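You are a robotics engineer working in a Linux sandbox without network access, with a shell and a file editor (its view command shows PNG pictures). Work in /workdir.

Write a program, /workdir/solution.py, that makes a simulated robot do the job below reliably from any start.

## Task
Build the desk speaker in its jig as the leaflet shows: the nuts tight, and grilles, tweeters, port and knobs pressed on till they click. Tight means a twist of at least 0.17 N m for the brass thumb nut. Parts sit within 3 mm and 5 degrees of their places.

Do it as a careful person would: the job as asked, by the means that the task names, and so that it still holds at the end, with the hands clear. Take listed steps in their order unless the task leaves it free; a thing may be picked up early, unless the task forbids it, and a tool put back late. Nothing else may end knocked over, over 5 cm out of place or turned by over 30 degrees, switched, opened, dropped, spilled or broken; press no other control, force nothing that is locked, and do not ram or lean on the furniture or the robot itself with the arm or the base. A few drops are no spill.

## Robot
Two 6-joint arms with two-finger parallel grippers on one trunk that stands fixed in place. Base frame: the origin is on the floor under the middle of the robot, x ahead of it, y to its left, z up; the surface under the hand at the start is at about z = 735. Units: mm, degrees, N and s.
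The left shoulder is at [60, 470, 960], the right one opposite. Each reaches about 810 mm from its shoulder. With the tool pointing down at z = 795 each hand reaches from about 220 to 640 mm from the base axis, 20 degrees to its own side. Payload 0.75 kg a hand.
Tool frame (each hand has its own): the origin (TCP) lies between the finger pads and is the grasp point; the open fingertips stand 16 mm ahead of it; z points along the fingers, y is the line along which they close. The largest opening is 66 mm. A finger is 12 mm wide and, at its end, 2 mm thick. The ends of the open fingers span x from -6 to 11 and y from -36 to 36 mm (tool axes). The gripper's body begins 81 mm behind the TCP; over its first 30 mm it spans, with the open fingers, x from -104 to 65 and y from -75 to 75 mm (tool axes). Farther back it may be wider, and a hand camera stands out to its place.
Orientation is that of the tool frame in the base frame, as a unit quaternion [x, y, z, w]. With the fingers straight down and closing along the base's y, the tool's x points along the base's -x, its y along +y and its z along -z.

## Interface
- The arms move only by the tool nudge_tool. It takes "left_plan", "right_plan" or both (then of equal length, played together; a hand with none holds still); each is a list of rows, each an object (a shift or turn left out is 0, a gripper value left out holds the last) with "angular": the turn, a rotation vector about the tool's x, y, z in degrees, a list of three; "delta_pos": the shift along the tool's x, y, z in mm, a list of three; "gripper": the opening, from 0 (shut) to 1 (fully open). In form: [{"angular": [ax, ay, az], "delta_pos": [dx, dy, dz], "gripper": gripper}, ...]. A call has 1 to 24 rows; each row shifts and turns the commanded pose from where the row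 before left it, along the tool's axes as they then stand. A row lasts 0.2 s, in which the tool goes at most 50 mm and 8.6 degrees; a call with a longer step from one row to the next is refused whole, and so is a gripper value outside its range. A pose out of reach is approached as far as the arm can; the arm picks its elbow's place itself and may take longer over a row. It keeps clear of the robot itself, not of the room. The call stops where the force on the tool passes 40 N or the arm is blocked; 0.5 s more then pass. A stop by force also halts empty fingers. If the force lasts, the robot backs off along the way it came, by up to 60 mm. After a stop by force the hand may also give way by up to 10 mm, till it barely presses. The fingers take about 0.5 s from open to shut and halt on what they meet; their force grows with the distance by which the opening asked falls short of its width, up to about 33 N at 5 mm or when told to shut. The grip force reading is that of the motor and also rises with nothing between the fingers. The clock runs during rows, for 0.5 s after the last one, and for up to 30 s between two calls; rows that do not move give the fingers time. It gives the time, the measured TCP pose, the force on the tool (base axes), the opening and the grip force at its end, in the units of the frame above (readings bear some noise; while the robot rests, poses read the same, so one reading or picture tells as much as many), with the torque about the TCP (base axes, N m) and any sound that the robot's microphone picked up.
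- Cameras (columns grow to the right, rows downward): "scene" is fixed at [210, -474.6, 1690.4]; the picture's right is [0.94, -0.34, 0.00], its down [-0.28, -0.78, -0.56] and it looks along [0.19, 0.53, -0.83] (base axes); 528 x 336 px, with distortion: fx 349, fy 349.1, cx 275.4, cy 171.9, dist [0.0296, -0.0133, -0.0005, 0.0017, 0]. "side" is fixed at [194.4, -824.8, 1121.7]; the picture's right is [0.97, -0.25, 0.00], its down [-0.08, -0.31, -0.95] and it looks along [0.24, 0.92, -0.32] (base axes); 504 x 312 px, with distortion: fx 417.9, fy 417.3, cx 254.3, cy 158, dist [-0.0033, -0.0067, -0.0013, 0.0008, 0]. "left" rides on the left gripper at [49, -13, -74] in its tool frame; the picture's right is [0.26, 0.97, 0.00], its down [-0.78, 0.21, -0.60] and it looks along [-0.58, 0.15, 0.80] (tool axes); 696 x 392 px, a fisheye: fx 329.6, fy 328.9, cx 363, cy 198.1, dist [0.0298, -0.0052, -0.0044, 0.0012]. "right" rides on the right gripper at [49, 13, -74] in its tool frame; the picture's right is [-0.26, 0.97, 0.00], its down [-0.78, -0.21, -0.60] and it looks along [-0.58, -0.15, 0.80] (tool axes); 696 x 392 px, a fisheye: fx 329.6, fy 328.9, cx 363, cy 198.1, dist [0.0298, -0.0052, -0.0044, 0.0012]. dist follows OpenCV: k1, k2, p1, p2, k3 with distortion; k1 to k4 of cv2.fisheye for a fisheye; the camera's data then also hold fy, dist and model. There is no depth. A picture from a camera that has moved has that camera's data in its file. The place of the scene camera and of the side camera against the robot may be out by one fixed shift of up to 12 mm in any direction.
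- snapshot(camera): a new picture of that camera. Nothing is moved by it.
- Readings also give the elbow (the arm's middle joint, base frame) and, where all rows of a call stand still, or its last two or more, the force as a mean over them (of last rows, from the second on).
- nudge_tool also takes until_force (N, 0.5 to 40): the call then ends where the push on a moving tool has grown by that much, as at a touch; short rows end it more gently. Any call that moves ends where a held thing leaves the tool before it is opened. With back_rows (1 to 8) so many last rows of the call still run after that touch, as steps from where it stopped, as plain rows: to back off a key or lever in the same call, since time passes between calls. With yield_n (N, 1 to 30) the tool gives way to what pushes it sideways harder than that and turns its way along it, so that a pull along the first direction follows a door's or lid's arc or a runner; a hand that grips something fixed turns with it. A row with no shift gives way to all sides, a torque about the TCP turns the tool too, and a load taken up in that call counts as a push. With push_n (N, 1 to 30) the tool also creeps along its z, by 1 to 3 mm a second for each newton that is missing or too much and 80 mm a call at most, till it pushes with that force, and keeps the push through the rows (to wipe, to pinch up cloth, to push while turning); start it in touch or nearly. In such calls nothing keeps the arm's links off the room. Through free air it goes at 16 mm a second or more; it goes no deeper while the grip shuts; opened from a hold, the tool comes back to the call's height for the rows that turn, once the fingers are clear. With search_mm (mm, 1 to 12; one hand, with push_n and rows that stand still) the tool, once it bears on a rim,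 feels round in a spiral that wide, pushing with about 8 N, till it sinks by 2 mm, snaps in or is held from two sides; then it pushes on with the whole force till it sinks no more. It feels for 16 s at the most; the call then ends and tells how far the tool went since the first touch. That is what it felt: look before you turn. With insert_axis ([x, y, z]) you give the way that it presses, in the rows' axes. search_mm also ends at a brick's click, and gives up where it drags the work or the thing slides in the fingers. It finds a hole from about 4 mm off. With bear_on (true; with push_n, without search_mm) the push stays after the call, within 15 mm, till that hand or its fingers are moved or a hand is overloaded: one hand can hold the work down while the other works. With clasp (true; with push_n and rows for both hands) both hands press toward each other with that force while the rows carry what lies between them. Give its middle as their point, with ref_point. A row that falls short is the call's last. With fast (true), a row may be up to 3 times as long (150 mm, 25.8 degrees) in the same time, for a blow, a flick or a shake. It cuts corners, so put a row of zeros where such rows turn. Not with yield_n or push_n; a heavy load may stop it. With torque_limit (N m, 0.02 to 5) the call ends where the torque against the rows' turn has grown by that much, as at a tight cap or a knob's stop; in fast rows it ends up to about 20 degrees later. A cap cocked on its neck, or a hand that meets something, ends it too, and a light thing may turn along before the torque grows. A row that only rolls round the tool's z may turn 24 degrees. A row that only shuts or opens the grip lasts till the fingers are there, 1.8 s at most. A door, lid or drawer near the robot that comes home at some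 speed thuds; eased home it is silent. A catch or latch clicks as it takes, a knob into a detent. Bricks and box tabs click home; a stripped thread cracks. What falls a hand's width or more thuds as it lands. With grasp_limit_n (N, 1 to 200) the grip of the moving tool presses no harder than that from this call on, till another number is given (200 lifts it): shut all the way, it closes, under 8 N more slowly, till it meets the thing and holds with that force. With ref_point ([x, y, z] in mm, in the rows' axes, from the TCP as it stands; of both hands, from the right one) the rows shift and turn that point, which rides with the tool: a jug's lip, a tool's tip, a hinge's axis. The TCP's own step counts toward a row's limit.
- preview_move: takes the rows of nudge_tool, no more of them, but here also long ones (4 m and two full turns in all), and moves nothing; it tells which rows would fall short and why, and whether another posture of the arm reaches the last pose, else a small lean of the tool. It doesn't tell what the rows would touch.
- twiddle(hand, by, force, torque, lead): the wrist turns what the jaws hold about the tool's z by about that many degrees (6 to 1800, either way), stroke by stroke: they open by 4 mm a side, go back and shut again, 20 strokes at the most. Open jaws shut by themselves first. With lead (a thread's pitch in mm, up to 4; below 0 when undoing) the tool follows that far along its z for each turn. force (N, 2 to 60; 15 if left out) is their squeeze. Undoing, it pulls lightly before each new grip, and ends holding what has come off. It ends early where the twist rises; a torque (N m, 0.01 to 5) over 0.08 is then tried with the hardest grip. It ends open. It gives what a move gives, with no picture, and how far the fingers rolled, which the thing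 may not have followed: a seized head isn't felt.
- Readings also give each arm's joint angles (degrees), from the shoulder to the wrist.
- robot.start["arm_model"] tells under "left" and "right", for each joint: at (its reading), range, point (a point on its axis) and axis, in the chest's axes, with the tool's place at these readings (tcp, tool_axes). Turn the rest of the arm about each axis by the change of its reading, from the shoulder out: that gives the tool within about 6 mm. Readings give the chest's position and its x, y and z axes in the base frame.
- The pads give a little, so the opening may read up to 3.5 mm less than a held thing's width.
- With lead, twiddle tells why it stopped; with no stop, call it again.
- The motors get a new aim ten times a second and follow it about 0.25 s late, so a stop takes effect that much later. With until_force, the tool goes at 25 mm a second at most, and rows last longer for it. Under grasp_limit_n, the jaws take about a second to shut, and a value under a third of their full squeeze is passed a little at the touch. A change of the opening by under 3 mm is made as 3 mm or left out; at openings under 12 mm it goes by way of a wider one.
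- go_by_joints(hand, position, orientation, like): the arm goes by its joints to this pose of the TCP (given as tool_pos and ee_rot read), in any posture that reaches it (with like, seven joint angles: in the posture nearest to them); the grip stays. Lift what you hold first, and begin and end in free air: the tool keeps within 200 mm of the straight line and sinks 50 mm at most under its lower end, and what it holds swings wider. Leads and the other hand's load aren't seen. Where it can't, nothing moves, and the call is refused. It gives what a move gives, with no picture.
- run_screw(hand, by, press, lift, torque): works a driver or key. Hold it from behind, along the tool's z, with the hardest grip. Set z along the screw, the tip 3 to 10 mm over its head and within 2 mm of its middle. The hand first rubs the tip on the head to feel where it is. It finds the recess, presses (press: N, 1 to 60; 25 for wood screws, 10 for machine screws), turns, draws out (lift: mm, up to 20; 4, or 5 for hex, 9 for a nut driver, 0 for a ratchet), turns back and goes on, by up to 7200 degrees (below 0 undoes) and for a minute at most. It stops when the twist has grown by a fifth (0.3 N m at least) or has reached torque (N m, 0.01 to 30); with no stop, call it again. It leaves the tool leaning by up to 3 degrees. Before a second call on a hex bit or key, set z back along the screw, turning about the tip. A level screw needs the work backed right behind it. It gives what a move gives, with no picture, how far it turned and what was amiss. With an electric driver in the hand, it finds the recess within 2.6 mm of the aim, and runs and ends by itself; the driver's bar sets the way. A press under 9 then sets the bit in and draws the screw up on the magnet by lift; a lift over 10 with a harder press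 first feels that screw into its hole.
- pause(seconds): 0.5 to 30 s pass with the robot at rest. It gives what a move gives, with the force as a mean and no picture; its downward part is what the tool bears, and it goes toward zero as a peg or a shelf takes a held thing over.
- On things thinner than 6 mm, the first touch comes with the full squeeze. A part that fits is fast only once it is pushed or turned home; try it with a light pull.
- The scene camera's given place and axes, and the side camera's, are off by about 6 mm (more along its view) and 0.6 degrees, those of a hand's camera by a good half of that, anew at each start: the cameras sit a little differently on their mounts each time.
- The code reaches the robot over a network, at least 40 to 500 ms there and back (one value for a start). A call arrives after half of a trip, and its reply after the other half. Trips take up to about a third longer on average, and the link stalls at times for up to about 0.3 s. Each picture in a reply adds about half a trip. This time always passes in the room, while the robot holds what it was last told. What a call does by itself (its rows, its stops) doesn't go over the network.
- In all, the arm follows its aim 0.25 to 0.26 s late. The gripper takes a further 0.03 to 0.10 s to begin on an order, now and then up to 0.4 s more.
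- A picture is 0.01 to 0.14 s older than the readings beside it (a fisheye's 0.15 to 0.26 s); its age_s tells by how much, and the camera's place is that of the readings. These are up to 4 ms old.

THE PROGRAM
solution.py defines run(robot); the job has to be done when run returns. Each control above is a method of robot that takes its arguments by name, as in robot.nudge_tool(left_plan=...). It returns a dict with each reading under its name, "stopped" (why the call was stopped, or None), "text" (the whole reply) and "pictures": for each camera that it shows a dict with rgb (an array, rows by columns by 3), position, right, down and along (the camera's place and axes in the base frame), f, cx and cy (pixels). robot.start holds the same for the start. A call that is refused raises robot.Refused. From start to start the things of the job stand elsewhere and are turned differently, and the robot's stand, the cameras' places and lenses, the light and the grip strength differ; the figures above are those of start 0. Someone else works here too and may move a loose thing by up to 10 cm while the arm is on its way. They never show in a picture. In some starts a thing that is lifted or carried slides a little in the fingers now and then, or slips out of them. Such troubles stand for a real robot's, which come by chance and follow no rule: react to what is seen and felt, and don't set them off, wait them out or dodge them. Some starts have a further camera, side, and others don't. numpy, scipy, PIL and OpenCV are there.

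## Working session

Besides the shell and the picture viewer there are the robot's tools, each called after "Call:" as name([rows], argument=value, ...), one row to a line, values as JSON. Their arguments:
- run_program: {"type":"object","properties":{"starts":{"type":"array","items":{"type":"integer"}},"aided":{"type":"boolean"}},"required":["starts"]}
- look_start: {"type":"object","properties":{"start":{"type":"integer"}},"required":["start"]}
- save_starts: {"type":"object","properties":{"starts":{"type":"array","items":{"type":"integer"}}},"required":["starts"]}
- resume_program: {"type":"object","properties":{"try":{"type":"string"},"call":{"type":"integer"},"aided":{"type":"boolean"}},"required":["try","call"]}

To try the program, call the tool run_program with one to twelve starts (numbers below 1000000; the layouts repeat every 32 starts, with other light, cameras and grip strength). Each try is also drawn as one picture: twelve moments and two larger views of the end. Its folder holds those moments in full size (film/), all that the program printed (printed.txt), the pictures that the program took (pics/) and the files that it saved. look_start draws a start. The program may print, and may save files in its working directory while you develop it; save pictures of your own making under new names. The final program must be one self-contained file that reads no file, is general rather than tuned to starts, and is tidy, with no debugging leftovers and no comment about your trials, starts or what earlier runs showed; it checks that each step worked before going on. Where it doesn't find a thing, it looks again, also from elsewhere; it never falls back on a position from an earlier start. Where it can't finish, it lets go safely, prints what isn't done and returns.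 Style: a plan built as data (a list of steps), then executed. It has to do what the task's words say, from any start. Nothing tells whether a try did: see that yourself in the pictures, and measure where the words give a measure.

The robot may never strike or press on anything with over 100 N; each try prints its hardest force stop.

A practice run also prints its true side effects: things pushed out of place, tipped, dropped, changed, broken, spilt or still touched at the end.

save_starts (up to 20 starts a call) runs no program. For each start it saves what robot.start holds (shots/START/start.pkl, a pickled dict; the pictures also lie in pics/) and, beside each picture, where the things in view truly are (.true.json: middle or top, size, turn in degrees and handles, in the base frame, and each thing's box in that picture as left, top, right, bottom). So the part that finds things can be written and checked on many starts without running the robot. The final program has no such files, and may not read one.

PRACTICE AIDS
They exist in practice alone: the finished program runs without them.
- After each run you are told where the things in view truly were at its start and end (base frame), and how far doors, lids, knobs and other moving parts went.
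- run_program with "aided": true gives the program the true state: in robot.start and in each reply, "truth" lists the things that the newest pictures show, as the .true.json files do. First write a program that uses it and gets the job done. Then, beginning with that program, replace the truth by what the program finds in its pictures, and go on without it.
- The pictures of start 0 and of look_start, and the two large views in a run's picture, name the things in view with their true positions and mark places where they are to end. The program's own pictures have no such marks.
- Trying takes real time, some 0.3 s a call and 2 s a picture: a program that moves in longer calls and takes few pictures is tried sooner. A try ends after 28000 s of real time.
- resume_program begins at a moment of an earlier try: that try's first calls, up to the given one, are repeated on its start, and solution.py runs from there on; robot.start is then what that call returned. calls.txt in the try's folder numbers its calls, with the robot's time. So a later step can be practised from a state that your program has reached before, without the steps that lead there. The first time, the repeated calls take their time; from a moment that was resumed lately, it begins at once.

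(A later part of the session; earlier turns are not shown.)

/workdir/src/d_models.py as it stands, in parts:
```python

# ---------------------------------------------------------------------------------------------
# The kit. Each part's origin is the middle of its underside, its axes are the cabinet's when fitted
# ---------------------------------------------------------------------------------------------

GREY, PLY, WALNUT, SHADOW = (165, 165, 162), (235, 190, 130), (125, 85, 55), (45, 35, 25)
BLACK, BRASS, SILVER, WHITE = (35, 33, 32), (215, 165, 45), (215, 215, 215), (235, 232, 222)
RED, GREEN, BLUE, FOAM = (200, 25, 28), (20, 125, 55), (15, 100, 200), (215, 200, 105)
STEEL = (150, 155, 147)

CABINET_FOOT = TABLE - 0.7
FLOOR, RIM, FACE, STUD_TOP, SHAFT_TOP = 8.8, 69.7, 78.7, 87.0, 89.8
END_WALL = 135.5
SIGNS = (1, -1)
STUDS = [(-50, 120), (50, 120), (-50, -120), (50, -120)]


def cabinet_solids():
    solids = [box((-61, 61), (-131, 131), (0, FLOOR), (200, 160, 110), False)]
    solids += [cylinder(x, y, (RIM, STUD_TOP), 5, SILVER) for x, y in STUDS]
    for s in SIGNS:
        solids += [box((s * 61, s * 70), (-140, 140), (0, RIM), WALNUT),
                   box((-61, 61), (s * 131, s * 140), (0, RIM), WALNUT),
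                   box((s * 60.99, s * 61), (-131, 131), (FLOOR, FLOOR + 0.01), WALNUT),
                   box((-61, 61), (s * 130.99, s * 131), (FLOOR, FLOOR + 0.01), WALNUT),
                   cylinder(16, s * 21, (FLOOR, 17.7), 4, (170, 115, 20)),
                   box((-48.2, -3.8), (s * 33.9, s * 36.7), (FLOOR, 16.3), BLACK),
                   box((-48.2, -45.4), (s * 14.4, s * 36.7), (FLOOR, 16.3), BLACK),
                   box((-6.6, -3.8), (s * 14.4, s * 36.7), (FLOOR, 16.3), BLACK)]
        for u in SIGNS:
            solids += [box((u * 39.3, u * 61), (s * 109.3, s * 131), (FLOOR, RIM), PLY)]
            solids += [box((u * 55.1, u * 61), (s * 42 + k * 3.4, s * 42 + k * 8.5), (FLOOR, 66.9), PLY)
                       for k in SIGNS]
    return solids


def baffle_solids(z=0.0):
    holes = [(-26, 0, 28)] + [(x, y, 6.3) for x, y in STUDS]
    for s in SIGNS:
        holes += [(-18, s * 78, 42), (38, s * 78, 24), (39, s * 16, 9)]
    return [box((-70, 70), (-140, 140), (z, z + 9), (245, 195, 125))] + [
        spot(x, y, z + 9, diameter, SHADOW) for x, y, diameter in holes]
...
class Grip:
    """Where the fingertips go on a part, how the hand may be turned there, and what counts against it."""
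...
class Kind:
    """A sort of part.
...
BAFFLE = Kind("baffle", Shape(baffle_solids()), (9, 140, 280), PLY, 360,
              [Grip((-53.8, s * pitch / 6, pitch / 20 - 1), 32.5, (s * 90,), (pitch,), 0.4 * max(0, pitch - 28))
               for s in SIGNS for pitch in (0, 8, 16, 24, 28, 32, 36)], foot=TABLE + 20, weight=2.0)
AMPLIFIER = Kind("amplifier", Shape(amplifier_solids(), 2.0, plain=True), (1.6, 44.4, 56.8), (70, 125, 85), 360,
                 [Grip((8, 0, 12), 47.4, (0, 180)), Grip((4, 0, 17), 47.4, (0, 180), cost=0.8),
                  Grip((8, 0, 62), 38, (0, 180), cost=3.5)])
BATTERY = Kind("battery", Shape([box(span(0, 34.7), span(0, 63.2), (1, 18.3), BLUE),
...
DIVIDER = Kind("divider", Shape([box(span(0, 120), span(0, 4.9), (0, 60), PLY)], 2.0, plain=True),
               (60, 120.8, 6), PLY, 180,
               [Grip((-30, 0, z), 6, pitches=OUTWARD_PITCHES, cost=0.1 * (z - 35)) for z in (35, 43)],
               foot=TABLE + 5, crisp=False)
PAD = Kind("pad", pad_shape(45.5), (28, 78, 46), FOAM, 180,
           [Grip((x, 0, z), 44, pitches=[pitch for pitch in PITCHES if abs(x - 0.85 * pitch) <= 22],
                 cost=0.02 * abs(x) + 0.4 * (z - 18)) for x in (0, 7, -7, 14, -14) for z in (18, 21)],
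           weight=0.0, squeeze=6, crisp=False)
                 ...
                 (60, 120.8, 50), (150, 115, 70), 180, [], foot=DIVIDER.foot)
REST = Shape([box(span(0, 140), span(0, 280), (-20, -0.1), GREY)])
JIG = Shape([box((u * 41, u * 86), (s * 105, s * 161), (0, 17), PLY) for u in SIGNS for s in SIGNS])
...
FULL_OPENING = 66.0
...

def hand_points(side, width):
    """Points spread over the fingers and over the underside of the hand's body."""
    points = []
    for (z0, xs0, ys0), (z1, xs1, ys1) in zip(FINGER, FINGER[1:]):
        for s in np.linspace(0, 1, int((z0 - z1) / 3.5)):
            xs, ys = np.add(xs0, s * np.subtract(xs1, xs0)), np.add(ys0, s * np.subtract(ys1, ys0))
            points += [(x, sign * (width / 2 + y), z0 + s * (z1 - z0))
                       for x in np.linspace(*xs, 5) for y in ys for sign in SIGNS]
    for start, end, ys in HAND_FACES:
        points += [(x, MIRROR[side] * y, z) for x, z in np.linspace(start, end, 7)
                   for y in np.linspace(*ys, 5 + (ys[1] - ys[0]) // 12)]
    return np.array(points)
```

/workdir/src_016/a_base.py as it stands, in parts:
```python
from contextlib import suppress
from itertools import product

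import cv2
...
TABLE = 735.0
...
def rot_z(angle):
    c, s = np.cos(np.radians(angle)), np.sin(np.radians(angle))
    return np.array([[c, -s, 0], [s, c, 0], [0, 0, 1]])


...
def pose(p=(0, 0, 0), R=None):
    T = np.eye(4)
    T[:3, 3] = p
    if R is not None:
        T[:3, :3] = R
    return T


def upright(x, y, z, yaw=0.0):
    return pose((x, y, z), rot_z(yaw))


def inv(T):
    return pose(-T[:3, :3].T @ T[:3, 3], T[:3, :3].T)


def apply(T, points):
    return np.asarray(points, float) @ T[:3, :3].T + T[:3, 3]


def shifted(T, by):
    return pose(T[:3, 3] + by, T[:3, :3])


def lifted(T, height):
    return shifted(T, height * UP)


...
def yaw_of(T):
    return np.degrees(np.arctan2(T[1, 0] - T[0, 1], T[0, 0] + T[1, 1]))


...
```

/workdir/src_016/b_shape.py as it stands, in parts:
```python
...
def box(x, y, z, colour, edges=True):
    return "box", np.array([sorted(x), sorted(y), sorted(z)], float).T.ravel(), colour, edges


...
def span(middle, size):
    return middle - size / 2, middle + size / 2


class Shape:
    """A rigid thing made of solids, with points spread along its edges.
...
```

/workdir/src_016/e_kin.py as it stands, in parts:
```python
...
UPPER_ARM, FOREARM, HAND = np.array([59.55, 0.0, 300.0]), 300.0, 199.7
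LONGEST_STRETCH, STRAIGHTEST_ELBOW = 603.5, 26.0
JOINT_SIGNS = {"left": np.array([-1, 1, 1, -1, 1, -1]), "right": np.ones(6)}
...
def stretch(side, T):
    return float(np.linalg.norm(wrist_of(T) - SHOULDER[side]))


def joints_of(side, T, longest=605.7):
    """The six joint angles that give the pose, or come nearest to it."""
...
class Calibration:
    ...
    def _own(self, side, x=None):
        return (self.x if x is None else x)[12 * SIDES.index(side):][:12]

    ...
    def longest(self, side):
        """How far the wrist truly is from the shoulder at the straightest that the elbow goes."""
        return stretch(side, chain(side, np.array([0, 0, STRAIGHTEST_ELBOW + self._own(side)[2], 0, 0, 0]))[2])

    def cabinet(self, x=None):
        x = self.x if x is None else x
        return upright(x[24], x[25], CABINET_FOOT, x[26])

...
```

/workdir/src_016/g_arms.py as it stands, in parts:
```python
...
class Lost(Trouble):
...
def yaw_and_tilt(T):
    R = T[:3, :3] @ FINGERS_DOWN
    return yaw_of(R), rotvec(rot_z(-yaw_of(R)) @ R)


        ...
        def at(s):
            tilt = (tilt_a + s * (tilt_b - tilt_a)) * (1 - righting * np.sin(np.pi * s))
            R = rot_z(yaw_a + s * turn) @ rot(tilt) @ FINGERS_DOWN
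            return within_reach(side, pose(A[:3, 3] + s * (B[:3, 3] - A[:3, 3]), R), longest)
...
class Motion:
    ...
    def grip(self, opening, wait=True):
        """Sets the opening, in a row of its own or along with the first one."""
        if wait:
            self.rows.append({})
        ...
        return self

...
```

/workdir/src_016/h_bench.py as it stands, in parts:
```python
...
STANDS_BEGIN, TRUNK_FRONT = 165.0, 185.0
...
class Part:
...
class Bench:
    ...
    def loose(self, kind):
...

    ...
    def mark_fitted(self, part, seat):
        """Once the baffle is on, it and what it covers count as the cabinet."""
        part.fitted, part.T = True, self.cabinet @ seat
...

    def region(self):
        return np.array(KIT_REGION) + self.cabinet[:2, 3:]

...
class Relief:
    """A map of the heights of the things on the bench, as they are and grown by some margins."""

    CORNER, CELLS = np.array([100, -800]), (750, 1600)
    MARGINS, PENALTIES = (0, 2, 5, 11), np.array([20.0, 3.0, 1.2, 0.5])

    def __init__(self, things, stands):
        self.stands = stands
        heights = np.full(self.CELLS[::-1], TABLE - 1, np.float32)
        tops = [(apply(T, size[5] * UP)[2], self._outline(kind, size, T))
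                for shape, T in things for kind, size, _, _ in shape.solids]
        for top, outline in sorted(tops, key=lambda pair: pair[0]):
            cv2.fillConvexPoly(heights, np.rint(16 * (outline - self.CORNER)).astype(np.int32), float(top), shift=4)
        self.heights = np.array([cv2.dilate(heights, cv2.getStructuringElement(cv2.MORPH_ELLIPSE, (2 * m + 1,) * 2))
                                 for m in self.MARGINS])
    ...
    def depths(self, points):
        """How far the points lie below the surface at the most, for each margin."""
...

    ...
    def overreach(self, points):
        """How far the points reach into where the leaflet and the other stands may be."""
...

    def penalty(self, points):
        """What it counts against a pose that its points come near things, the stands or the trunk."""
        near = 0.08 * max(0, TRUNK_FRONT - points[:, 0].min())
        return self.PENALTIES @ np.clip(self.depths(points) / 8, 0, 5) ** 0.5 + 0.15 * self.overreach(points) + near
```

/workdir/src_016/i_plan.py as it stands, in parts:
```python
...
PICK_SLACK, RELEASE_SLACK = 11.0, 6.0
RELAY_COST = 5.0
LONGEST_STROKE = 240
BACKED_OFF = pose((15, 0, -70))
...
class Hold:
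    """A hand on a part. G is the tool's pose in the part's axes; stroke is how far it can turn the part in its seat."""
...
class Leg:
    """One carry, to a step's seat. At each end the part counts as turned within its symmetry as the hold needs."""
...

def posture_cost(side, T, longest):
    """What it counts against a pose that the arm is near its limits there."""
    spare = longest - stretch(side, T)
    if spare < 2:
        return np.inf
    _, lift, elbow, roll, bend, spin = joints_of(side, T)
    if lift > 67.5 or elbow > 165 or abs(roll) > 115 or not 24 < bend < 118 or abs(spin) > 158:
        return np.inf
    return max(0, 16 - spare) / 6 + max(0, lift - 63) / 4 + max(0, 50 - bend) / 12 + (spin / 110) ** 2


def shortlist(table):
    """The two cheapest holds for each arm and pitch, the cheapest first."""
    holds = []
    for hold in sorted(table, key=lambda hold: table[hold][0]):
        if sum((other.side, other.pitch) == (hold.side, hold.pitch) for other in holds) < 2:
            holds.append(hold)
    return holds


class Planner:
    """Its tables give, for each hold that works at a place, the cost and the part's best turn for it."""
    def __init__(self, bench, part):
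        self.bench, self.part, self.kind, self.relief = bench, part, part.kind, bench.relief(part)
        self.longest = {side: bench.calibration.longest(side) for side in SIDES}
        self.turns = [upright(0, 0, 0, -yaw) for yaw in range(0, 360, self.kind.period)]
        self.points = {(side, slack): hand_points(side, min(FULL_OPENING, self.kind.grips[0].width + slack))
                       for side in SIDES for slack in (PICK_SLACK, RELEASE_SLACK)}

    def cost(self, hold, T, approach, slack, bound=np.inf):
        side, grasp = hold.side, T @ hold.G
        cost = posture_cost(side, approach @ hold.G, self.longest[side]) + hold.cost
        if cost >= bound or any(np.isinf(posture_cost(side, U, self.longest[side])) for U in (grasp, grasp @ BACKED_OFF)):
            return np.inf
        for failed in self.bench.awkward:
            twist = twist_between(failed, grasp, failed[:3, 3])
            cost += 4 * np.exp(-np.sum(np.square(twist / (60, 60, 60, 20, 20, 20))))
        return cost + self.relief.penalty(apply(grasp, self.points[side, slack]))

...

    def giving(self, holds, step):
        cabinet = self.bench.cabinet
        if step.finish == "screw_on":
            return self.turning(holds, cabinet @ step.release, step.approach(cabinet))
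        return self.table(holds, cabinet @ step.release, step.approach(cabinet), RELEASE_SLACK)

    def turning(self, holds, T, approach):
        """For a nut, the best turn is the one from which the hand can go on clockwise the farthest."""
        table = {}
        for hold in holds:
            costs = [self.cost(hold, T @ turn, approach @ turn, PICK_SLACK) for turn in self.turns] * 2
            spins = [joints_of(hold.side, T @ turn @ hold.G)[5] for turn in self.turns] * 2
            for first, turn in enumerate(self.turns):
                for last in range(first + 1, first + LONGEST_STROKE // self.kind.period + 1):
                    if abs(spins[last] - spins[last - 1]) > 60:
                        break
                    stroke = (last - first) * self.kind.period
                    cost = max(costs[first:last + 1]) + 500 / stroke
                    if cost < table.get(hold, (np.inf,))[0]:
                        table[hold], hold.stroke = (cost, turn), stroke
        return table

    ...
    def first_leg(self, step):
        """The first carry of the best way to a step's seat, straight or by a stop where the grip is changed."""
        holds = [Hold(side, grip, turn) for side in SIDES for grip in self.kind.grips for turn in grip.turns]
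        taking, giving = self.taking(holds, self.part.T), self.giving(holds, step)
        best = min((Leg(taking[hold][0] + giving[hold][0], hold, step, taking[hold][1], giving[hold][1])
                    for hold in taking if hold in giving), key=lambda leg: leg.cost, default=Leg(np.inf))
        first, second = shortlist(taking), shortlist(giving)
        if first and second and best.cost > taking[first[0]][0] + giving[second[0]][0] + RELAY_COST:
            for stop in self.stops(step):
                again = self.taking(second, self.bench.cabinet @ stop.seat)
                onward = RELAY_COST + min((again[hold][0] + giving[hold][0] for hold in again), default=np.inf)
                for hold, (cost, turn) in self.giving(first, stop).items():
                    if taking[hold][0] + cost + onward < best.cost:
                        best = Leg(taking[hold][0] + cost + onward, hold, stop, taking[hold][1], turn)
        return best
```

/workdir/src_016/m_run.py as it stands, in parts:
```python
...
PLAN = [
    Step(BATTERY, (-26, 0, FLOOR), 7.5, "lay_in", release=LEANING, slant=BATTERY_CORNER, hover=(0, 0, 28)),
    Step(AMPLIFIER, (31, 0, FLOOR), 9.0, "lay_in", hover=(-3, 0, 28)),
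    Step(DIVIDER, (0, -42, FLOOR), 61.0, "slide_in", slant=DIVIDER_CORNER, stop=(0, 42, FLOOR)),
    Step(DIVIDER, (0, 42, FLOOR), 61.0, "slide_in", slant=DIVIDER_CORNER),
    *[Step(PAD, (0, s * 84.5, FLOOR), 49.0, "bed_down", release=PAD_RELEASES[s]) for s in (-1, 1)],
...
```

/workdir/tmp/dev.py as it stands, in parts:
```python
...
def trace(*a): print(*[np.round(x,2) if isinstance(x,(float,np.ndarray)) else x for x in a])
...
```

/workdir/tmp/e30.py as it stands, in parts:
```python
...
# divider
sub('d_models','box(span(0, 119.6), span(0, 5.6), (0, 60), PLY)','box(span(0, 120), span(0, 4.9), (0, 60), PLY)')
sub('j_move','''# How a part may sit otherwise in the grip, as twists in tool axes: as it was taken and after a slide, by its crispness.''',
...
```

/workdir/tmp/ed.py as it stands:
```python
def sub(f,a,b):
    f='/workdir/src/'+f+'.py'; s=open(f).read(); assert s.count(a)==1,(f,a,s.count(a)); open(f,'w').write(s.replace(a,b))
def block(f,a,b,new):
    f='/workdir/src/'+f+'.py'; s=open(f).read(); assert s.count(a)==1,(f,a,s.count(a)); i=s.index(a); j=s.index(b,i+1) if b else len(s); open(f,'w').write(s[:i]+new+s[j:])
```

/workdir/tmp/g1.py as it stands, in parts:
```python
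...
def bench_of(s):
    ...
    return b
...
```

View /workdir/tmp/a.png

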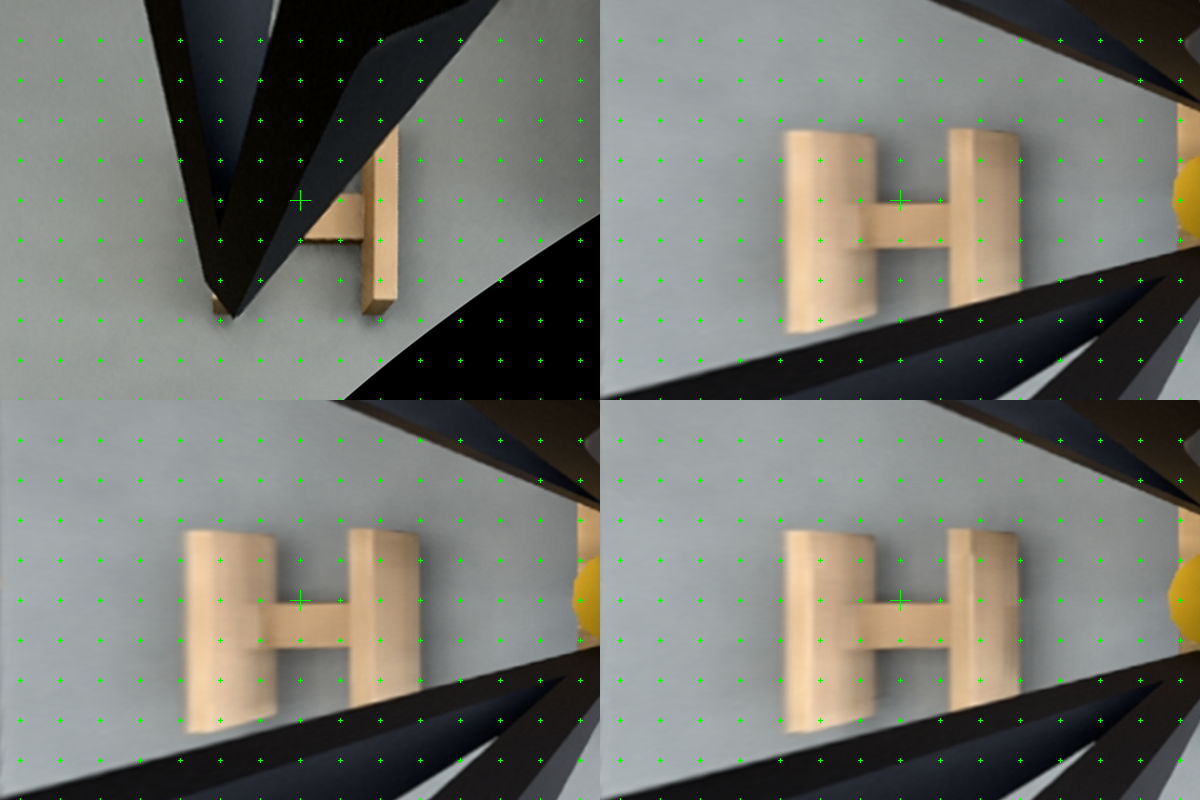

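```bash
cd /workdir/tmp; python3 - <<'EOF'
exec(open('ed.py').read())
sub('a_base','from contextlib import suppress\n','from contextlib import suppress\nfrom functools import cache\n')
# single-shaft grips
sub('d_models','''AMPLIFIER = Kind("amplifier"''','''# By one of its shafts the amplifier can be held from any side on which the other is out of the fingers' way.
SHAFT_GRIPS = [Grip(rot_z(yaw) @ (3, 0, 0) + (8, s * 16, 63), 6, (yaw,), (24, 32, 38, 42, 46), 8.0)
               for s in SIGNS for yaw in range(-90 * s - 105, -90 * s + 106, 15)]
AMPLIFIER = Kind("amplifier"''')
sub('d_models','''Grip((8, 0, 62), 38, (0, 180), cost=3.5)])''','''Grip((8, 0, 62), 38, (0, 180), cost=3.5), *SHAFT_GRIPS])''')
sub('d_models','def hand_points(side, width):','@cache\ndef hand_points(side, width):')
sub('d_models','''REST = Shape([box(span(0, 140), span(0, 280), (-20, -0.1), GREY)])''','''REST = Shape([box(span(0, 96), span(0, 94), (-20, -0.1), PLY)])''')
# relief
sub('h_bench','''        near = 0.08 * max(0, TRUNK_FRONT - points[:, 0].min())
        return self.PENALTIES @ np.clip(self.depths(points) / 8, 0, 5) ** 0.5 + 0.15 * self.overreach(points) + near''',
'''        depths, near = self.depths(points), 0.08 * max(0, TRUNK_FRONT - points[:, 0].min())
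        if depths[0] > self.DEEPEST:
            return np.inf
        return self.PENALTIES @ np.clip(depths / 8, 0, 5) ** 0.5 + 0.15 * self.overreach(points) + near''')
sub('h_bench','''np.array([20.0, 3.0, 1.2, 0.5])
''','''np.array([20.0, 3.0, 1.2, 0.5])
    DEEPEST = 8.0  # the hand is somewhat slimmer than its points
''')
sub('h_bench','''    def region(self):''','''    def foreseen(self, part, plan):
        """The bench as it will be when a part's turn comes, if it is the last of its kind."""
        bench = Bench(self.calibration)
        bench.fixtures, bench.parts = self.fixtures, [Part(other.kind, other.T) for other in self.parts if other is not part]
        for step in plan:
            if bench.loose(step.kind):
                bench.mark_fitted(bench.loose(step.kind)[0], step.seat)
            elif step.kind is part.kind:
                break
        return bench

    def region(self):''')
# planner
sub('i_plan','''        self.points = {(side, slack): hand_points(side, min(FULL_OPENING, self.kind.grips[0].width + slack))
                       for side in SIDES for slack in (PICK_SLACK, RELEASE_SLACK)}
''','''        self.holds = [Hold(side, grip, turn) for side in SIDES for grip in self.kind.grips for turn in grip.turns]
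''')
sub('i_plan','''        return cost + self.relief.penalty(apply(grasp, self.points[side, slack]))''',
'''        return cost + self.relief.penalty(apply(grasp, hand_points(side, min(FULL_OPENING, hold.grip.width + slack))))''')
sub('i_plan','''    def giving(self, holds, step):
        cabinet = self.bench.cabinet
''','''    def hardship(self, T):
        """The cost of the easiest way to take the part from a pose."""
        return min([HOPELESS] + [cost for cost, _ in self.taking(self.holds, T).values()])

    def giving(self, holds, step):
        cabinet = self.bench.cabinet
        if step.finish == "sweep":
            return self.sweeping(holds, [cabinet @ step.along(share) for share in np.linspace(0, 1, 12)])
''')
sub('i_plan','''    def turning(self, holds, T, approach):''','''    def sweeping(self, holds, poses):
        """A sweep costs as much as its worst pose."""
        table = self.table(holds, poses[0], lifted(poses[0], RIM), 0)
        return {hold: (max([cost] + [self.cost(hold, T, T, 0) for T in poses]), turn) for hold, (cost, turn) in table.items()}

    def turning(self, holds, T, approach):''')
sub('i_plan','''        holds = [Hold(side, grip, turn) for side in SIDES for grip in self.kind.grips for turn in grip.turns]
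        taking, giving = self.taking(holds, self.part.T), self.giving(holds, step)
''','''        taking, giving = self.taking(self.holds, self.part.T), self.giving(self.holds, step)
''')
sub('i_plan','''                        best = Leg(taking[hold][0] + cost + onward, hold, stop, taking[hold][1], turn)
        return best''','''                        best = Leg(taking[hold][0] + cost + onward, hold, stop, taking[hold][1], turn)
        return best if best.cost < np.inf else Leg(np.inf)''')
sub('i_plan','RELAY_COST = 5.0\n','RELAY_COST, HOPELESS = 5.0, 40.0\n')
open('/workdir/src/i_sweep.py','w').write('''

# ---------------------------------------------------------------------------------------------
# Behind the cabinet the fingers can't get down to the table, but the amplifier, held by a shaft, can
# ---------------------------------------------------------------------------------------------

LANE = (92.0, 154.0)  # between the jig and the stands, in the cabinet's axes
LANE_END = 195.0
SWEEP_GAP, SWEEP_HEIGHT = 10.0, 3.5
HARD_TO_TAKE = 8.0


def footprint(kind, T):
    """The middle of a part and its half sizes along the level axes."""
    half = np.full(2, kind.radius) if kind.round else np.abs(T[:2, :2]) @ kind.size / 2
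    return T[:2, 3], half


class Sweep(Step):
    """A push along the lane, one way or the other, with one of the amplifier's edges leading.

    loads: the parts that it takes along, each with the pose that it should end at."""

    def __init__(self, bench, target, way, yaw):
        places = {part: footprint(part.kind, inv(bench.cabinet) @ part.T) for part in bench.parts}
        (x, y), (_, reach) = places[target]
        _, (breadth, depth) = footprint(AMPLIFIER, upright(0, 0, 0, yaw))
        x, front = np.clip(x, LANE[0] + breadth, LANE[1] - breadth), way * y - reach - SWEEP_GAP
        super().__init__(AMPLIFIER, upright(x, way * (front - depth), TABLE - CABINET_FOOT, yaw), finish="sweep", hover=(0, 0, 40))
        self.way, self.length = way, 0.0
        leads = self.line_up({part: (middle * (1, way) - (x, front), half) for part, (middle, half) in places.items()
                              if part.kind.foot == TABLE and part.kind is not AMPLIFIER}, breadth)
        relief = bench.relief(*leads)
        outline = np.array([(a, b, SWEEP_HEIGHT) for a in np.linspace(-1, 1, 25) * breadth for b in np.linspace(-1, 1, 25) * depth])
        for length in np.arange(0, LANE_END - front - reach, 3.0):
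            noses = [(places[part][0][0] + s * places[part][1][0], way * (front + length + lead + places[part][1][1] + 5), 8)
                     for part, (lead, _) in leads.items() for s in np.linspace(-0.7, 0.7, 15)]
            points = np.vstack([outline + (x, way * (front - depth + length), 0), *noses])
            if relief.depths(apply(bench.cabinet, points))[0] > 0:
                break
            self.length = length
        self.loads = {part: shifted(part.T, (self.length + lead - ahead) * way * bench.cabinet[:3, 1])
                      for part, (lead, ahead) in leads.items() if self.length + lead > ahead}

    @staticmethod
    def line_up(places, breadth):
        """For each part that lies in the way, how far it will run ahead of the edge, and how far ahead it lies now."""
        leads = {}
        for part, ((x, ahead), (_, reach)) in sorted(places.items(), key=lambda item: item[1][0][1]):
            if abs(x) < breadth - 5 and reach < ahead:
                behind = [lead + np.sqrt(max(0, (reach + places[other][1][1]) ** 2 - (x - places[other][0][0]) ** 2))
                          for other, (lead, _) in leads.items()]
                leads[part] = max([reach] + behind), ahead
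        return leads

    def along(self, share):
        return shifted(self.seat, np.array([0, self.way * share * self.length, SWEEP_HEIGHT]))


def best_sweep(bench, plan):
    """The sweep that does most for the parts that will be hard to take, or None."""
    @cache
    def planner(part):
        return Planner(bench.foreseen(part, plan), part)

    @cache
    def gain(part, x, y):
        return planner(part).hardship(part.T) - planner(part).hardship(pose((x, y, TABLE), part.T[:3, :3]))

    local = {part: apply(inv(bench.cabinet), part.T[:3, 3]) for part in bench.parts if part.kind is not AMPLIFIER}
    stranded = [part for part, (x, y, _) in local.items() if LANE[0] < x and abs(y) < LANE_END
                and planner(part).hardship(part.T) > HARD_TO_TAKE]
    options = []
    for part, way, yaw, amplifier in product(stranded, SIGNS, range(0, 360, 90), bench.loose(AMPLIFIER)):
        sweep = Sweep(bench, part, way, yaw)
        worth = sum(gain(load, *T[:2, 3].round()) - 3 for load, T in sweep.loads.items())
        if worth > 0:
            options.append((Planner(bench, amplifier).first_leg(sweep).cost - worth, sweep))
        trace("option", part.kind.name, way, yaw, sweep.length, len(sweep.loads), worth, options[-1][0] + worth if worth > 0 else None)
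    cost, sweep = min(options, key=lambda option: option[0], default=(np.inf, None))
    return sweep if cost < np.inf else None
''')
EOF
cat > g2.py <<'EOF'
from g1 import *
import dev
dev.trace=lambda *a:None
for s in map(int,sys.argv[1:]):
    b=bench_of(s); C=b.cabinet; t=time.time()
    for k in range(4):
        sw=best_sweep(b,PLAN)
        if not sw: break
        amp=b.loose(AMPLIFIER)[0]; P=Planner(b,amp); leg=P.first_leg(sw); relay=''
        if leg.step is not sw:
            amp.T=C@leg.step.seat; relay='relay'; P=Planner(b,amp); leg=P.first_leg(sw)
        h=leg.hold; U=[C@sw.along(x)@h.G for x in np.linspace(0,1,12)]
        print(s,C[:2,3].astype(int),'way',sw.way,'yaw %.0f'%yaw_of(sw.seat),sw.seat[:2,3].round(),'len',sw.length,[(p.kind.name,(T-C)[:2,3].round().tolist()) for p,T in sw.loads.items()],relay,'cost %.1f'%leg.cost,h.side,h.grip.width,'p',h.pitch,'hyaw %.0f'%yaw_and_tilt(U[0])[0],'str %.0f'%max(stretch(h.side,u) for u in U),np.max([P.relief.depths(apply(u,hand_points(h.side,h.grip.width))) for u in U],0).round(),'pickyaw %.0f'%yaw_and_tilt(amp.T@h.G)[0],amp.T[:2,3].round())
        for p,T in sw.loads.items(): p.T=T
    hard=[(p.kind.name,(p.T-C)[:2,3].round().tolist(),round(c,1)) for p in b.parts if p.kind not in(DIVIDER,PAD,BAFFLE) and (p.T-C)[0,3]>60 for c in [Planner(b.foreseen(p,PLAN),p).hardship(p.T)] if c>4]
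    print(s,'   %.0fs'%(time.time()-t),'left hard',hard)
EOF
(python3 g2.py 0 2 6 7 8 10 11 12 13 14 > o1.txt 2>&1 & python3 g2.py 15 17 19 20 21 22 24 26 28 9 > o2.txt 2>&1; wait); cat o1.txt o2.txt
```

```text
0 [480 130] way 1 yaw 90 [ 120. -120.] len 267.0 [('knob', [116.0, 179.0])]  cost 22.0 left 6 p 32 hyaw -45 str 587 [-28. -25. -22. -16.] pickyaw -125 [321.  65.]
0    14s left hard []
2 [530  80] way 1 yaw 90 [120. -45.] len 186.0 [('nut', [116.0, 175.0])] relay cost 22.7 left 6 p 38 hyaw -45 str 592 [-22. -22. -18. -10.] pickyaw -15 [365. -20.]
2    6s left hard []
6 [530  30] way -1 yaw 180 [114. -40.] len 108.0 [('tweeter', [113.0, -193.0])]  cost 24.6 right 6 p 46 hyaw 60 str 593 [-20. -11. -11.  -4.] pickyaw 113 [394.  58.]
6    3s left hard []
7 [480  80] way -1 yaw -90 [120. -85.] len 75.0 [('nut', [100.0, -194.0])] relay cost 21.7 right 6 p 32 hyaw 45 str 590 [-23. -23. -22. -16.] pickyaw 105 [340.  40.]
7    4s left hard []
8 [480  30] way -1 yaw -90 [122. -65.] len 93.0 [('nut', [122.0, -192.0])]  cost 21.1 right 6 p 32 hyaw 15 str 582 [-29. -23. -23. -19.] pickyaw 115 [299.  56.]
8    6s left hard []
10 [480  80] way 1 yaw 90 [126. -48.] len 210.0 [('knob', [134.0, 194.0])]  cost 21.3 left 6 p 32 hyaw -60 str 584 [-23. -20. -17. -14.] pickyaw -124 [363.  77.]
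10    7s left hard []
11 [480  80] way 1 yaw 0 [ 115. -112.] len 240.0 [('tweeter', [115.0, 173.0])]  cost 24.4 left 6 p 46 hyaw -60 str 589 [-3. -3. -2. -2.] pickyaw -145 [289.  13.]
11    4s left hard []
12    2s left hard [('nut', [103.0, 84.0], 40.0), ('nut', [110.0, 26.0], 40.0)]
13    1s left hard [('knob', [102.0, -79.0], 40.0)]
14 [480  80] way -1 yaw 90 [120. -67.] len 87.0 [('tweeter', [110.0, -192.0])]  cost 23.0 right 6 p 42 hyaw 60 str 589 [-14. -14. -14. -10.] pickyaw 90 [360. 140.]
14    5s left hard []
15 [480  80] way -1 yaw 180 [114. 136.] len 267.0 [('battery', [111.0, -194.0])]  cost 24.8 left 6 p 46 hyaw -60 str 588 [-3. -3. -3. -2.] pickyaw -173 [359. 175.]
15    3s left hard [('battery', [111.0, -194.0], np.float64(4.4))]
17 [530  30] way -1 yaw -90 [126. -65.] len 87.0 [('tweeter', [128.0, -190.0])] relay cost 23.3 right 6 p 46 hyaw 60 str 587 [-21. -12. -11.  -9.] pickyaw 120 [390.  80.]
17    5s left hard []
19    1s left hard [('nut', [104.0, -35.0], 40.0)]
20 [480  80] way 1 yaw 180 [ 114. -129.] len 264.0 [('nut', [111.0, 176.0])]  cost 24.3 left 6 p 46 hyaw -60 str 587 [-3. -3. -3. -2.] pickyaw 48 [334. 128.]
20    6s left hard []
21 [480 -70] way -1 yaw -90 [120.  58.] len 216.0 [('nut', [119.0, -192.0]), ('nut', [121.0, -216.0])]  cost 21.8 right 6 p 32 hyaw 45 str 585 [-28. -23. -22. -16.] pickyaw 124 [357.  29.]
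21    7s left hard []
22 [480  80] way 1 yaw 180 [ 114. -126.] len 261.0 [('nut', [111.0, 176.0])]  cost 24.0 left 6 p 46 hyaw -60 str 585 [-4. -3. -3. -2.] pickyaw 4 [343.  59.]
22    6s left hard []
24 [530 130] way 1 yaw 180 [ 116. -107.] len 243.0 [('nut', [116.0, 177.0])]  cost 23.7 left 6 p 46 hyaw -60 str 588 [-2. -2. -2. -2.] pickyaw 3 [401. 128.]
24    3s left hard []
26 [530  30] way -1 yaw -90 [120. -62.] len 93.0 [('tweeter', [120.0, -193.0])]  cost 23.2 right 6 p 46 hyaw 60 str 584 [-20. -11. -11.  -7.] pickyaw 121 [375. -12.]
26    7s left hard [('driver', [119.0, 54.0], 40.0)]
28 [530  30] way -1 yaw -90 [ 126. -106.] len 54.0 [('nut', [126.0, -194.0])]  cost 21.6 right 6 p 32 hyaw 30 str 591 [-31. -26. -23. -20.] pickyaw 91 [402.  59.]
28    4s left hard []
9    0s left hard [('amplifier', [113.0, -7.0], np.float64(5.2))]
```

```bash
cd /workdir/tmp; cat > g3.py <<'EOF'
from g1 import *
for s in map(int,sys.argv[1:]):
    b=bench_of(s); C=b.cabinet; print('==',s,C[:2,3],[(p.kind.name,(p.T-C)[:2,3].round().tolist()) for p in b.parts if (p.T-C)[0,3]>60 and abs((p.T-C)[1,3])<300],b.loose(AMPLIFIER)[0].T[:2,3])
    best_sweep(b,PLAN)
EOF
python3 g3.py 12 13 19 26 15
```

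```text
== 12 [480.  30.] [('divider', [112.0, 255.0]), ('divider', [68.0, 255.0]), ('driver', [67.0, -194.0]), ('nut', [103.0, 84.0]), ('nut', [110.0, 26.0])] [299. 304.]
option nut 1 0 0.0 0 0 None
option nut 1 90 0.0 0 0 None
option nut 1 180 0.0 0 0 None
option nut 1 270 0.0 0 0 None
option nut -1 0 288.0 2 63.37 inf
option nut -1 90 288.0 2 63.37 inf
option nut -1 180 288.0 2 63.37 inf
option nut -1 270 288.0 2 63.37 inf
option nut 1 0 0.0 0 0 None
option nut 1 90 0.0 0 0 None
option nut 1 180 0.0 0 0 None
option nut 1 270 0.0 0 0 None
option nut -1 0 0.0 0 0 None
option nut -1 90 0.0 0 0 None
option nut -1 180 0.0 0 0 None
option nut -1 270 0.0 0 0 None
== 13 [530. 130.] [('divider', [112.0, 255.0]), ('divider', [68.0, 255.0]), ('knob', [102.0, -79.0])] [388. 198.]
option knob 1 0 93.0 1 -3.0 None
option knob 1 90 93.0 1 -3.0 None
option knob 1 180 93.0 1 -3.0 None
option knob 1 270 93.0 1 -3.0 None
option knob -1 0 123.0 1 -3.0 None
option knob -1 90 123.0 1 -3.0 None
option knob -1 180 123.0 1 -3.0 None
option knob -1 270 123.0 1 -3.0 None
== 19 [530.  80.] [('divider', [112.0, 255.0]), ('divider', [68.0, 255.0]), ('nut', [104.0, -35.0]), ('port', [99.0, -232.0])] [390. 156.]
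option nut 1 0 222.0 1 34.75 inf
option nut 1 90 222.0 1 34.75 inf
option nut 1 180 222.0 1 34.75 inf
option nut 1 270 222.0 1 34.75 inf
option nut -1 0 21.0 1 -3.0 None
option nut -1 90 21.0 1 -3.0 None
option nut -1 180 21.0 1 -3.0 None
option nut -1 270 21.0 1 -3.0 None
== 26 [530.  30.] [('divider', [112.0, 255.0]), ('divider', [68.0, 255.0]), ('driver', [119.0, 54.0]), ('nut', [119.0, -226.0]), ('tweeter', [120.0, -110.0]), ('knob', [103.0, -281.0])] [375. -12.]
option driver 1 0 0.0 0 0 None
option driver 1 90 0.0 0 0 None
option driver 1 180 0.0 0 0 None
option driver 1 270 0.0 0 0 None
option driver -1 0 258.0 3 68.48 inf
option driver -1 90 258.0 3 68.48 inf
option driver -1 180 258.0 3 68.48 inf
option driver -1 270 258.0 3 68.48 inf
option tweeter 1 0 105.0 1 -3.0 None
option tweeter 1 90 105.0 1 -3.0 None
option tweeter 1 180 105.0 1 -3.0 None
option tweeter 1 270 105.0 1 -3.0 None
option tweeter -1 0 93.0 1 35.79 inf
option tweeter -1 90 93.0 1 35.79 30.4
option tweeter -1 180 93.0 1 35.79 29.78
option tweeter -1 270 93.0 1 35.79 23.22
== 15 [480.  80.] [('divider', [112.0, 255.0]), ('divider', [68.0, 255.0]), ('battery', [111.0, 63.0]), ('knob', [70.0, -168.0])] [359. 175.]
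option battery 1 0 0.0 0 0 None
option battery 1 90 0.0 0 0 None
option battery 1 180 0.0 0 0 None
option battery 1 270 0.0 0 0 None
option battery -1 0 267.0 1 32.6 inf
option battery -1 90 267.0 1 32.6 inf
option battery -1 180 267.0 1 32.6 24.85
option battery -1 270 267.0 1 32.6 inf
```

```bash
cd /workdir/tmp; python3 - <<'EOF'
import pickle,numpy as np,glob
s=pickle.load(open('/workdir/shots/0/start.pkl','rb'))
m=s['arm_model']['left']
print({k:(v if k!='joints' else None) for k,v in m.items()} if isinstance(m,dict) else m)
print(m.get('joints'))
mx=[]
for r in glob.glob('/workdir/runs/016_start*/log.pkl'):
    L=pickle.load(open(r,'rb'))
    q=np.array([e['reply'][h+'_joint angles'] for e in L if 'reply' in e for h in('left','right') if h+'_joint angles' in e['reply']])
    mx.append((q[:,1].max(),np.abs(q[:,3]).min()))
print(mx)
EOF
grep -h calibration /workdir/runs/016_start*/trace.txt | cut -c1-170
```

```text
{'at': [41.31, 10.13, 0.0, 85.81, 0.01, 85.03, 41.16], 'range': [[-175.0, 175.0], [-104.0, 70.0], [0.0, 0.0], [2.0, 178.0], [-175.0, 175.0], [-105.0, 126.0], [-175.0, 175.0]], 'point': [[60.0, 470.0, -48.0], [60.0, 470.0, 0.0], [60.0, 470.0, 0.0], [143.6, 396.5, 284.9], [293.1, 265.1, 264.2], [367.8, 199.5, 253.8], [366.4, 200.6, 149.1]], 'axis': [[0.0, 0.0, -1.0], [0.6602, 0.7511, 0.0], [0.0, 0.0, 0.0], [0.6602, 0.7511, 0.0], [-0.7471, 0.6567, 0.1034], [0.6602, 0.7511, -0.0002], [0.0129, -0.011, 0.9999]], 'slides': [False, False, False, False, False, False, False], 'tcp': [365.3, 201.7, 54.1], 'tool_axes': [[-0.9999, 0.0017, 0.0121], [0.0019, 0.9999, 0.011], [-0.0121, 0.011, -0.9999]]}
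None
[(np.float64(68.1), np.float64(17.3)), (np.float64(70.7), np.float64(17.3)), (np.float64(67.9), np.float64(19.8)), (np.float64(66.2), np.float64(22.3)), (np.float64(68.5), np.float64(13.7)), (np.float64(66.8), np.float64(21.5)), (np.float64(64.4), np.float64(26.3)), (np.float64(69.0), np.float64(18.3)), (np.float64(67.6), np.float64(24.1)), (np.float64(67.0), np.float64(21.5)), (np.float64(70.6), np.float64(18.0)), (np.float64(64.8), np.float64(21.8))]
18 30s calibration [-0.35 -0.13 0.49 1.82 0.86 -1.78 0.00 0.01 -0.27 -0.05 -0.05 -0.03 1.58 0.09 0.47 -2.54 -1.53 1.20 0.01 -0.02 -0.39 0.28 -0.01 0.03 475.9 83.2 0.56]
18 32s calibration [0.94 0.12 -0.21 -3.51 0.17 0.88 -0.06 0.00 -0.22 0.00 -0.12 0.02 -1.55 -1.57 2.51 3.47 0.24 -2.53 0.06 0.01 -0.38 -0.10 -0.29 -0.05 527.4 125.7 -0.45]
18 32s calibration [-0.76 -0.21 0.66 2.66 1.07 1.12 0.06 -0.01 -0.31 -0.12 -0.14 0.03 0.75 0.04 0.30 -0.74 0.20 -0.27 -0.02 -0.00 -0.30 0.01 -0.07 -0.01 473.3 83.4 0.31]
18 32s calibration [-1.38 0.03 0.52 3.09 -0.72 -2.34 0.03 -0.00 -0.27 0.02 -0.05 -0.04 2.02 0.99 -1.24 -5.26 0.22 3.04 -0.05 0.00 -0.20 0.06 -0.11 0.05 479.5 80.3 0.17]
18 35s calibration [1.08 -0.24 0.60 -1.48 0.25 0.56 0.01 0.01 -0.22 -0.01 -0.18 0.01 0.60 -0.09 0.21 -0.33 -1.71 -0.57 -0.00 0.00 -0.19 -0.14 -0.18 -0.01 480.4 82.5 0.50]
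18 32s calibration [-0.49 0.32 -0.24 1.13 0.46 -0.40 0.02 0.01 -0.18 0.09 -0.13 -0.00 0.75 0.08 0.38 -1.65 0.32 1.51 0.03 -0.00 -0.22 -0.13 -0.24 0.03 478.1 79.5 -0.17]
18 32s calibration [1.13 -0.39 0.69 -0.61 3.79 4.83 0.06 0.02 -0.28 -0.04 -0.12 0.11 0.53 -0.15 0.55 0.96 0.40 -4.35 -0.00 0.00 -0.31 -0.01 -0.15 -0.10 519.7 36.5 0.54]
18 34s calibration [0.35 0.13 0.16 0.12 -0.29 0.36 0.02 -0.01 -0.39 -0.17 -0.15 -0.00 -0.98 0.32 -0.82 3.22 -0.42 0.23 0.01 -0.01 -0.35 0.21 -0.15 0.01 482.7 32.9 0.34]
18 32s calibration [-1.02 0.18 -0.07 2.10 -0.13 0.69 -0.00 0.01 -0.25 -0.04 -0.13 0.02 0.05 0.53 -0.47 -0.75 1.83 0.19 -0.04 -0.00 -0.25 -0.03 -0.09 -0.00 526.4 29.2 -0.0
18 36s calibration [-1.43 -0.47 1.28 4.08 -0.10 0.93 0.03 0.02 -0.18 0.05 0.04 0.02 0.34 0.14 -0.03 0.12 0.31 -1.07 -0.02 0.00 -0.25 -0.09 -0.21 -0.03 475.5 132.7 0.39]
18 31s calibration [0.97 0.20 -0.01 -1.42 3.28 1.69 0.01 -0.01 -0.21 -0.04 -0.18 0.05 0.91 0.84 -0.94 -1.70 1.48 -1.06 -0.04 -0.00 -0.21 -0.06 -0.22 -0.03 523.0 34.2 0.67
18 33s calibration [0.19 -0.27 0.54 -1.21 -0.90 1.42 0.04 -0.01 -0.39 -0.07 -0.01 0.01 -2.15 0.23 -0.45 4.24 2.59 2.12 0.02 0.00 -0.27 0.09 -0.26 0.05 478.7 28.1 -0.37]
```

```bash
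cd /workdir/tmp; python3 - <<'EOF'
exec(open('ed.py').read())
sub('d_models','(24, 32, 38, 42, 46), 8.0)','(26, 32, 38, 42, 46, 50), 8.0)')
sub('e_kin','LONGEST_STRETCH, STRAIGHTEST_ELBOW = 603.5, 26.0','LONGEST_STRETCH, STRAIGHTEST_ELBOW, LOWEST_SHOULDER = 603.5, 26.0, 68.6')
sub('e_kin','''    def cabinet(self, x=None):''','''    def lowest(self, side):
        """How far the shoulder truly goes down, in degrees."""
        return LOWEST_SHOULDER + self._own(side)[1]

    def cabinet(self, x=None):''')
block('i_plan','def posture_cost(','def shortlist','''def posture_cost(side, T, longest, lowest):
    """What it counts against a pose that the arm is near its limits there."""
    spare = longest - stretch(side, T)
    if spare < 2:
        return np.inf
    _, lift, elbow, roll, bend, spin = joints_of(side, T)
    if lift > lowest or elbow > 165 or abs(roll) > 115 or not 24 < bend < 118 or abs(spin) > 158:
        return np.inf
    return max(0, 16 - spare) / 6 + max(0, lift - lowest + 5) / 3 + max(0, 50 - bend) / 12 + (spin / 110) ** 2


''')
sub('i_plan','''        self.longest = {side: bench.calibration.longest(side) for side in SIDES}''','''        self.limits = {side: (bench.calibration.longest(side), bench.calibration.lowest(side)) for side in SIDES}''')
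sub('i_plan','approach @ hold.G, self.longest[side])','approach @ hold.G, *self.limits[side])')
sub('i_plan','posture_cost(side, U, self.longest[side])','posture_cost(side, U, *self.limits[side])')
sub('i_plan','''[cabinet @ step.along(share) for share in np.linspace(0, 1, 12)]''','''[cabinet @ step.along(share, -3) for share in np.linspace(0, 1, 20)]''')
sub('i_sweep','''    def along(self, share):
        return shifted(self.seat, np.array([0, self.way * share * self.length, SWEEP_HEIGHT]))''','''    def along(self, share, height=0.0):
        return shifted(self.seat, np.array([0, self.way * share * self.length, height]))''')
sub('i_sweep','''                     for part, (lead, _) in leads.items() for s in np.linspace(-0.7, 0.7, 15)]''','''                     for part, (lead, ahead) in leads.items() if length + lead > ahead for s in np.linspace(-0.7, 0.7, 15)]''')
EOF
(python3 g2.py 0 2 6 7 8 10 11 12 13 14 > o1.txt 2>&1 & python3 g2.py 15 17 19 20 21 22 24 26 28 9 > o2.txt 2>&1; wait); cat o1.txt o2.txt | grep -v 'hard \[\]'
```

```text
0 [480 130] way 1 yaw 90 [ 120. -120.] len 267.0 [('knob', [116.0, 179.0])]  cost 22.1 left 6 p 32 hyaw -45 str 586 [-24. -21. -18. -12.] pickyaw -125 [321.  65.]
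2 [530  80] way 1 yaw 90 [120. -45.] len 186.0 [('nut', [116.0, 175.0])] relay cost 22.9 left 6 p 38 hyaw -45 str 592 [-19. -19. -14.  -7.] pickyaw -15 [365. -20.]
6 [530  30] way -1 yaw 180 [114. -40.] len 108.0 [('tweeter', [113.0, -193.0])]  cost 24.5 right 6 p 50 hyaw 60 str 584 [-9. -3. -3.  6.] pickyaw 113 [394.  58.]
7 [480  80] way -1 yaw -90 [120. -85.] len 75.0 [('nut', [100.0, -194.0])] relay cost 21.5 right 6 p 32 hyaw 45 str 590 [-19. -19. -18. -12.] pickyaw 105 [340.  40.]
8 [480  30] way -1 yaw -90 [122. -65.] len 93.0 [('nut', [122.0, -192.0])]  cost 21.2 right 6 p 32 hyaw 15 str 582 [-26. -19. -19. -15.] pickyaw 115 [299.  56.]
10 [480  80] way 1 yaw 90 [126. -48.] len 210.0 [('knob', [134.0, 194.0])]  cost 21.4 left 6 p 32 hyaw -60 str 584 [-19. -16. -13. -11.] pickyaw -124 [363.  77.]
11 [480  80] way 1 yaw 180 [ 115. -112.] len 240.0 [('tweeter', [115.0, 173.0])]  cost 25.3 left 6 p 42 hyaw -60 str 587 [-7. -7. -7. -7.] pickyaw 35 [289.  13.]
12 [480  30] way 1 yaw 90 [120. -18.] len 135.0 [('nut', [110.0, 151.0]), ('nut', [103.0, 174.0])]  cost 22.1 left 6 p 32 hyaw -45 str 585 [-19. -19. -18. -12.] pickyaw 40 [299. 304.]
13    1s left hard [('knob', [102.0, -79.0], 40.0)]
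14 [480  80] way -1 yaw 90 [120. -67.] len 87.0 [('tweeter', [110.0, -192.0])]  cost 23.2 right 6 p 42 hyaw 60 str 589 [-11. -11. -11.  -7.] pickyaw 90 [360. 140.]
15 [480  80] way 1 yaw 180 [114. -10.] len 102.0 [('battery', [111.0, 155.0])]  cost 12.5 left 38 p 32 hyaw -0 str 578 [-21. -21. -18. -17.] pickyaw -113 [359. 175.]
17 [530  30] way -1 yaw -90 [126. -65.] len 90.0 [('tweeter', [128.0, -193.0])] relay cost 23.5 right 6 p 46 hyaw 60 str 587 [-18.  -7.  -7.  -7.] pickyaw 120 [390.  80.]
19    1s left hard [('nut', [104.0, -35.0], 40.0)]
20 [480  80] way 1 yaw 180 [ 114. -129.] len 264.0 [('nut', [111.0, 176.0])]  cost 41.5 left 6 p 46 hyaw -60 str 587 [0. 0. 1. 2.] pickyaw 48 [334. 128.]
21 [480 -70] way -1 yaw -90 [120.  58.] len 216.0 [('nut', [119.0, -192.0]), ('nut', [121.0, -216.0])]  cost 21.9 right 6 p 32 hyaw 45 str 585 [-24. -19. -18. -12.] pickyaw 124 [357.  29.]
22 [480  80] way -1 yaw 180 [114. -24.] len 129.0 [('nut', [111.0, -194.0])]  cost 39.0 right 6 p 46 hyaw 60 str 591 [-0. -0. -0.  1.] pickyaw 124 [343.  59.]
24 [530 130] way 1 yaw 180 [ 116. -107.] len 243.0 [('nut', [116.0, 177.0])]  cost 40.6 left 6 p 46 hyaw -60 str 588 [2. 2. 2. 2.] pickyaw 3 [401. 128.]
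26 [530  30] way -1 yaw -90 [120. -62.] len 93.0 [('tweeter', [120.0, -193.0])]  cost 23.3 right 6 p 46 hyaw 60 str 584 [-17.  -7.  -7.  -4.] pickyaw 121 [375. -12.]
26 [530  30] way 1 yaw 90 [120.  -4.] len 117.0 [('driver', [119.0, 161.0])] relay cost 40.6 left 6 p 46 hyaw -60 str 587 [1. 2. 2. 2.] pickyaw -120 [ 340. -120.]
28 [530  30] way -1 yaw -90 [ 126. -106.] len 54.0 [('nut', [126.0, -194.0])]  cost 21.5 right 6 p 32 hyaw 30 str 590 [-27. -22. -19. -16.] pickyaw 91 [402.  59.]
9    0s left hard [('amplifier', [113.0, -7.0], np.float64(5.2))]
```

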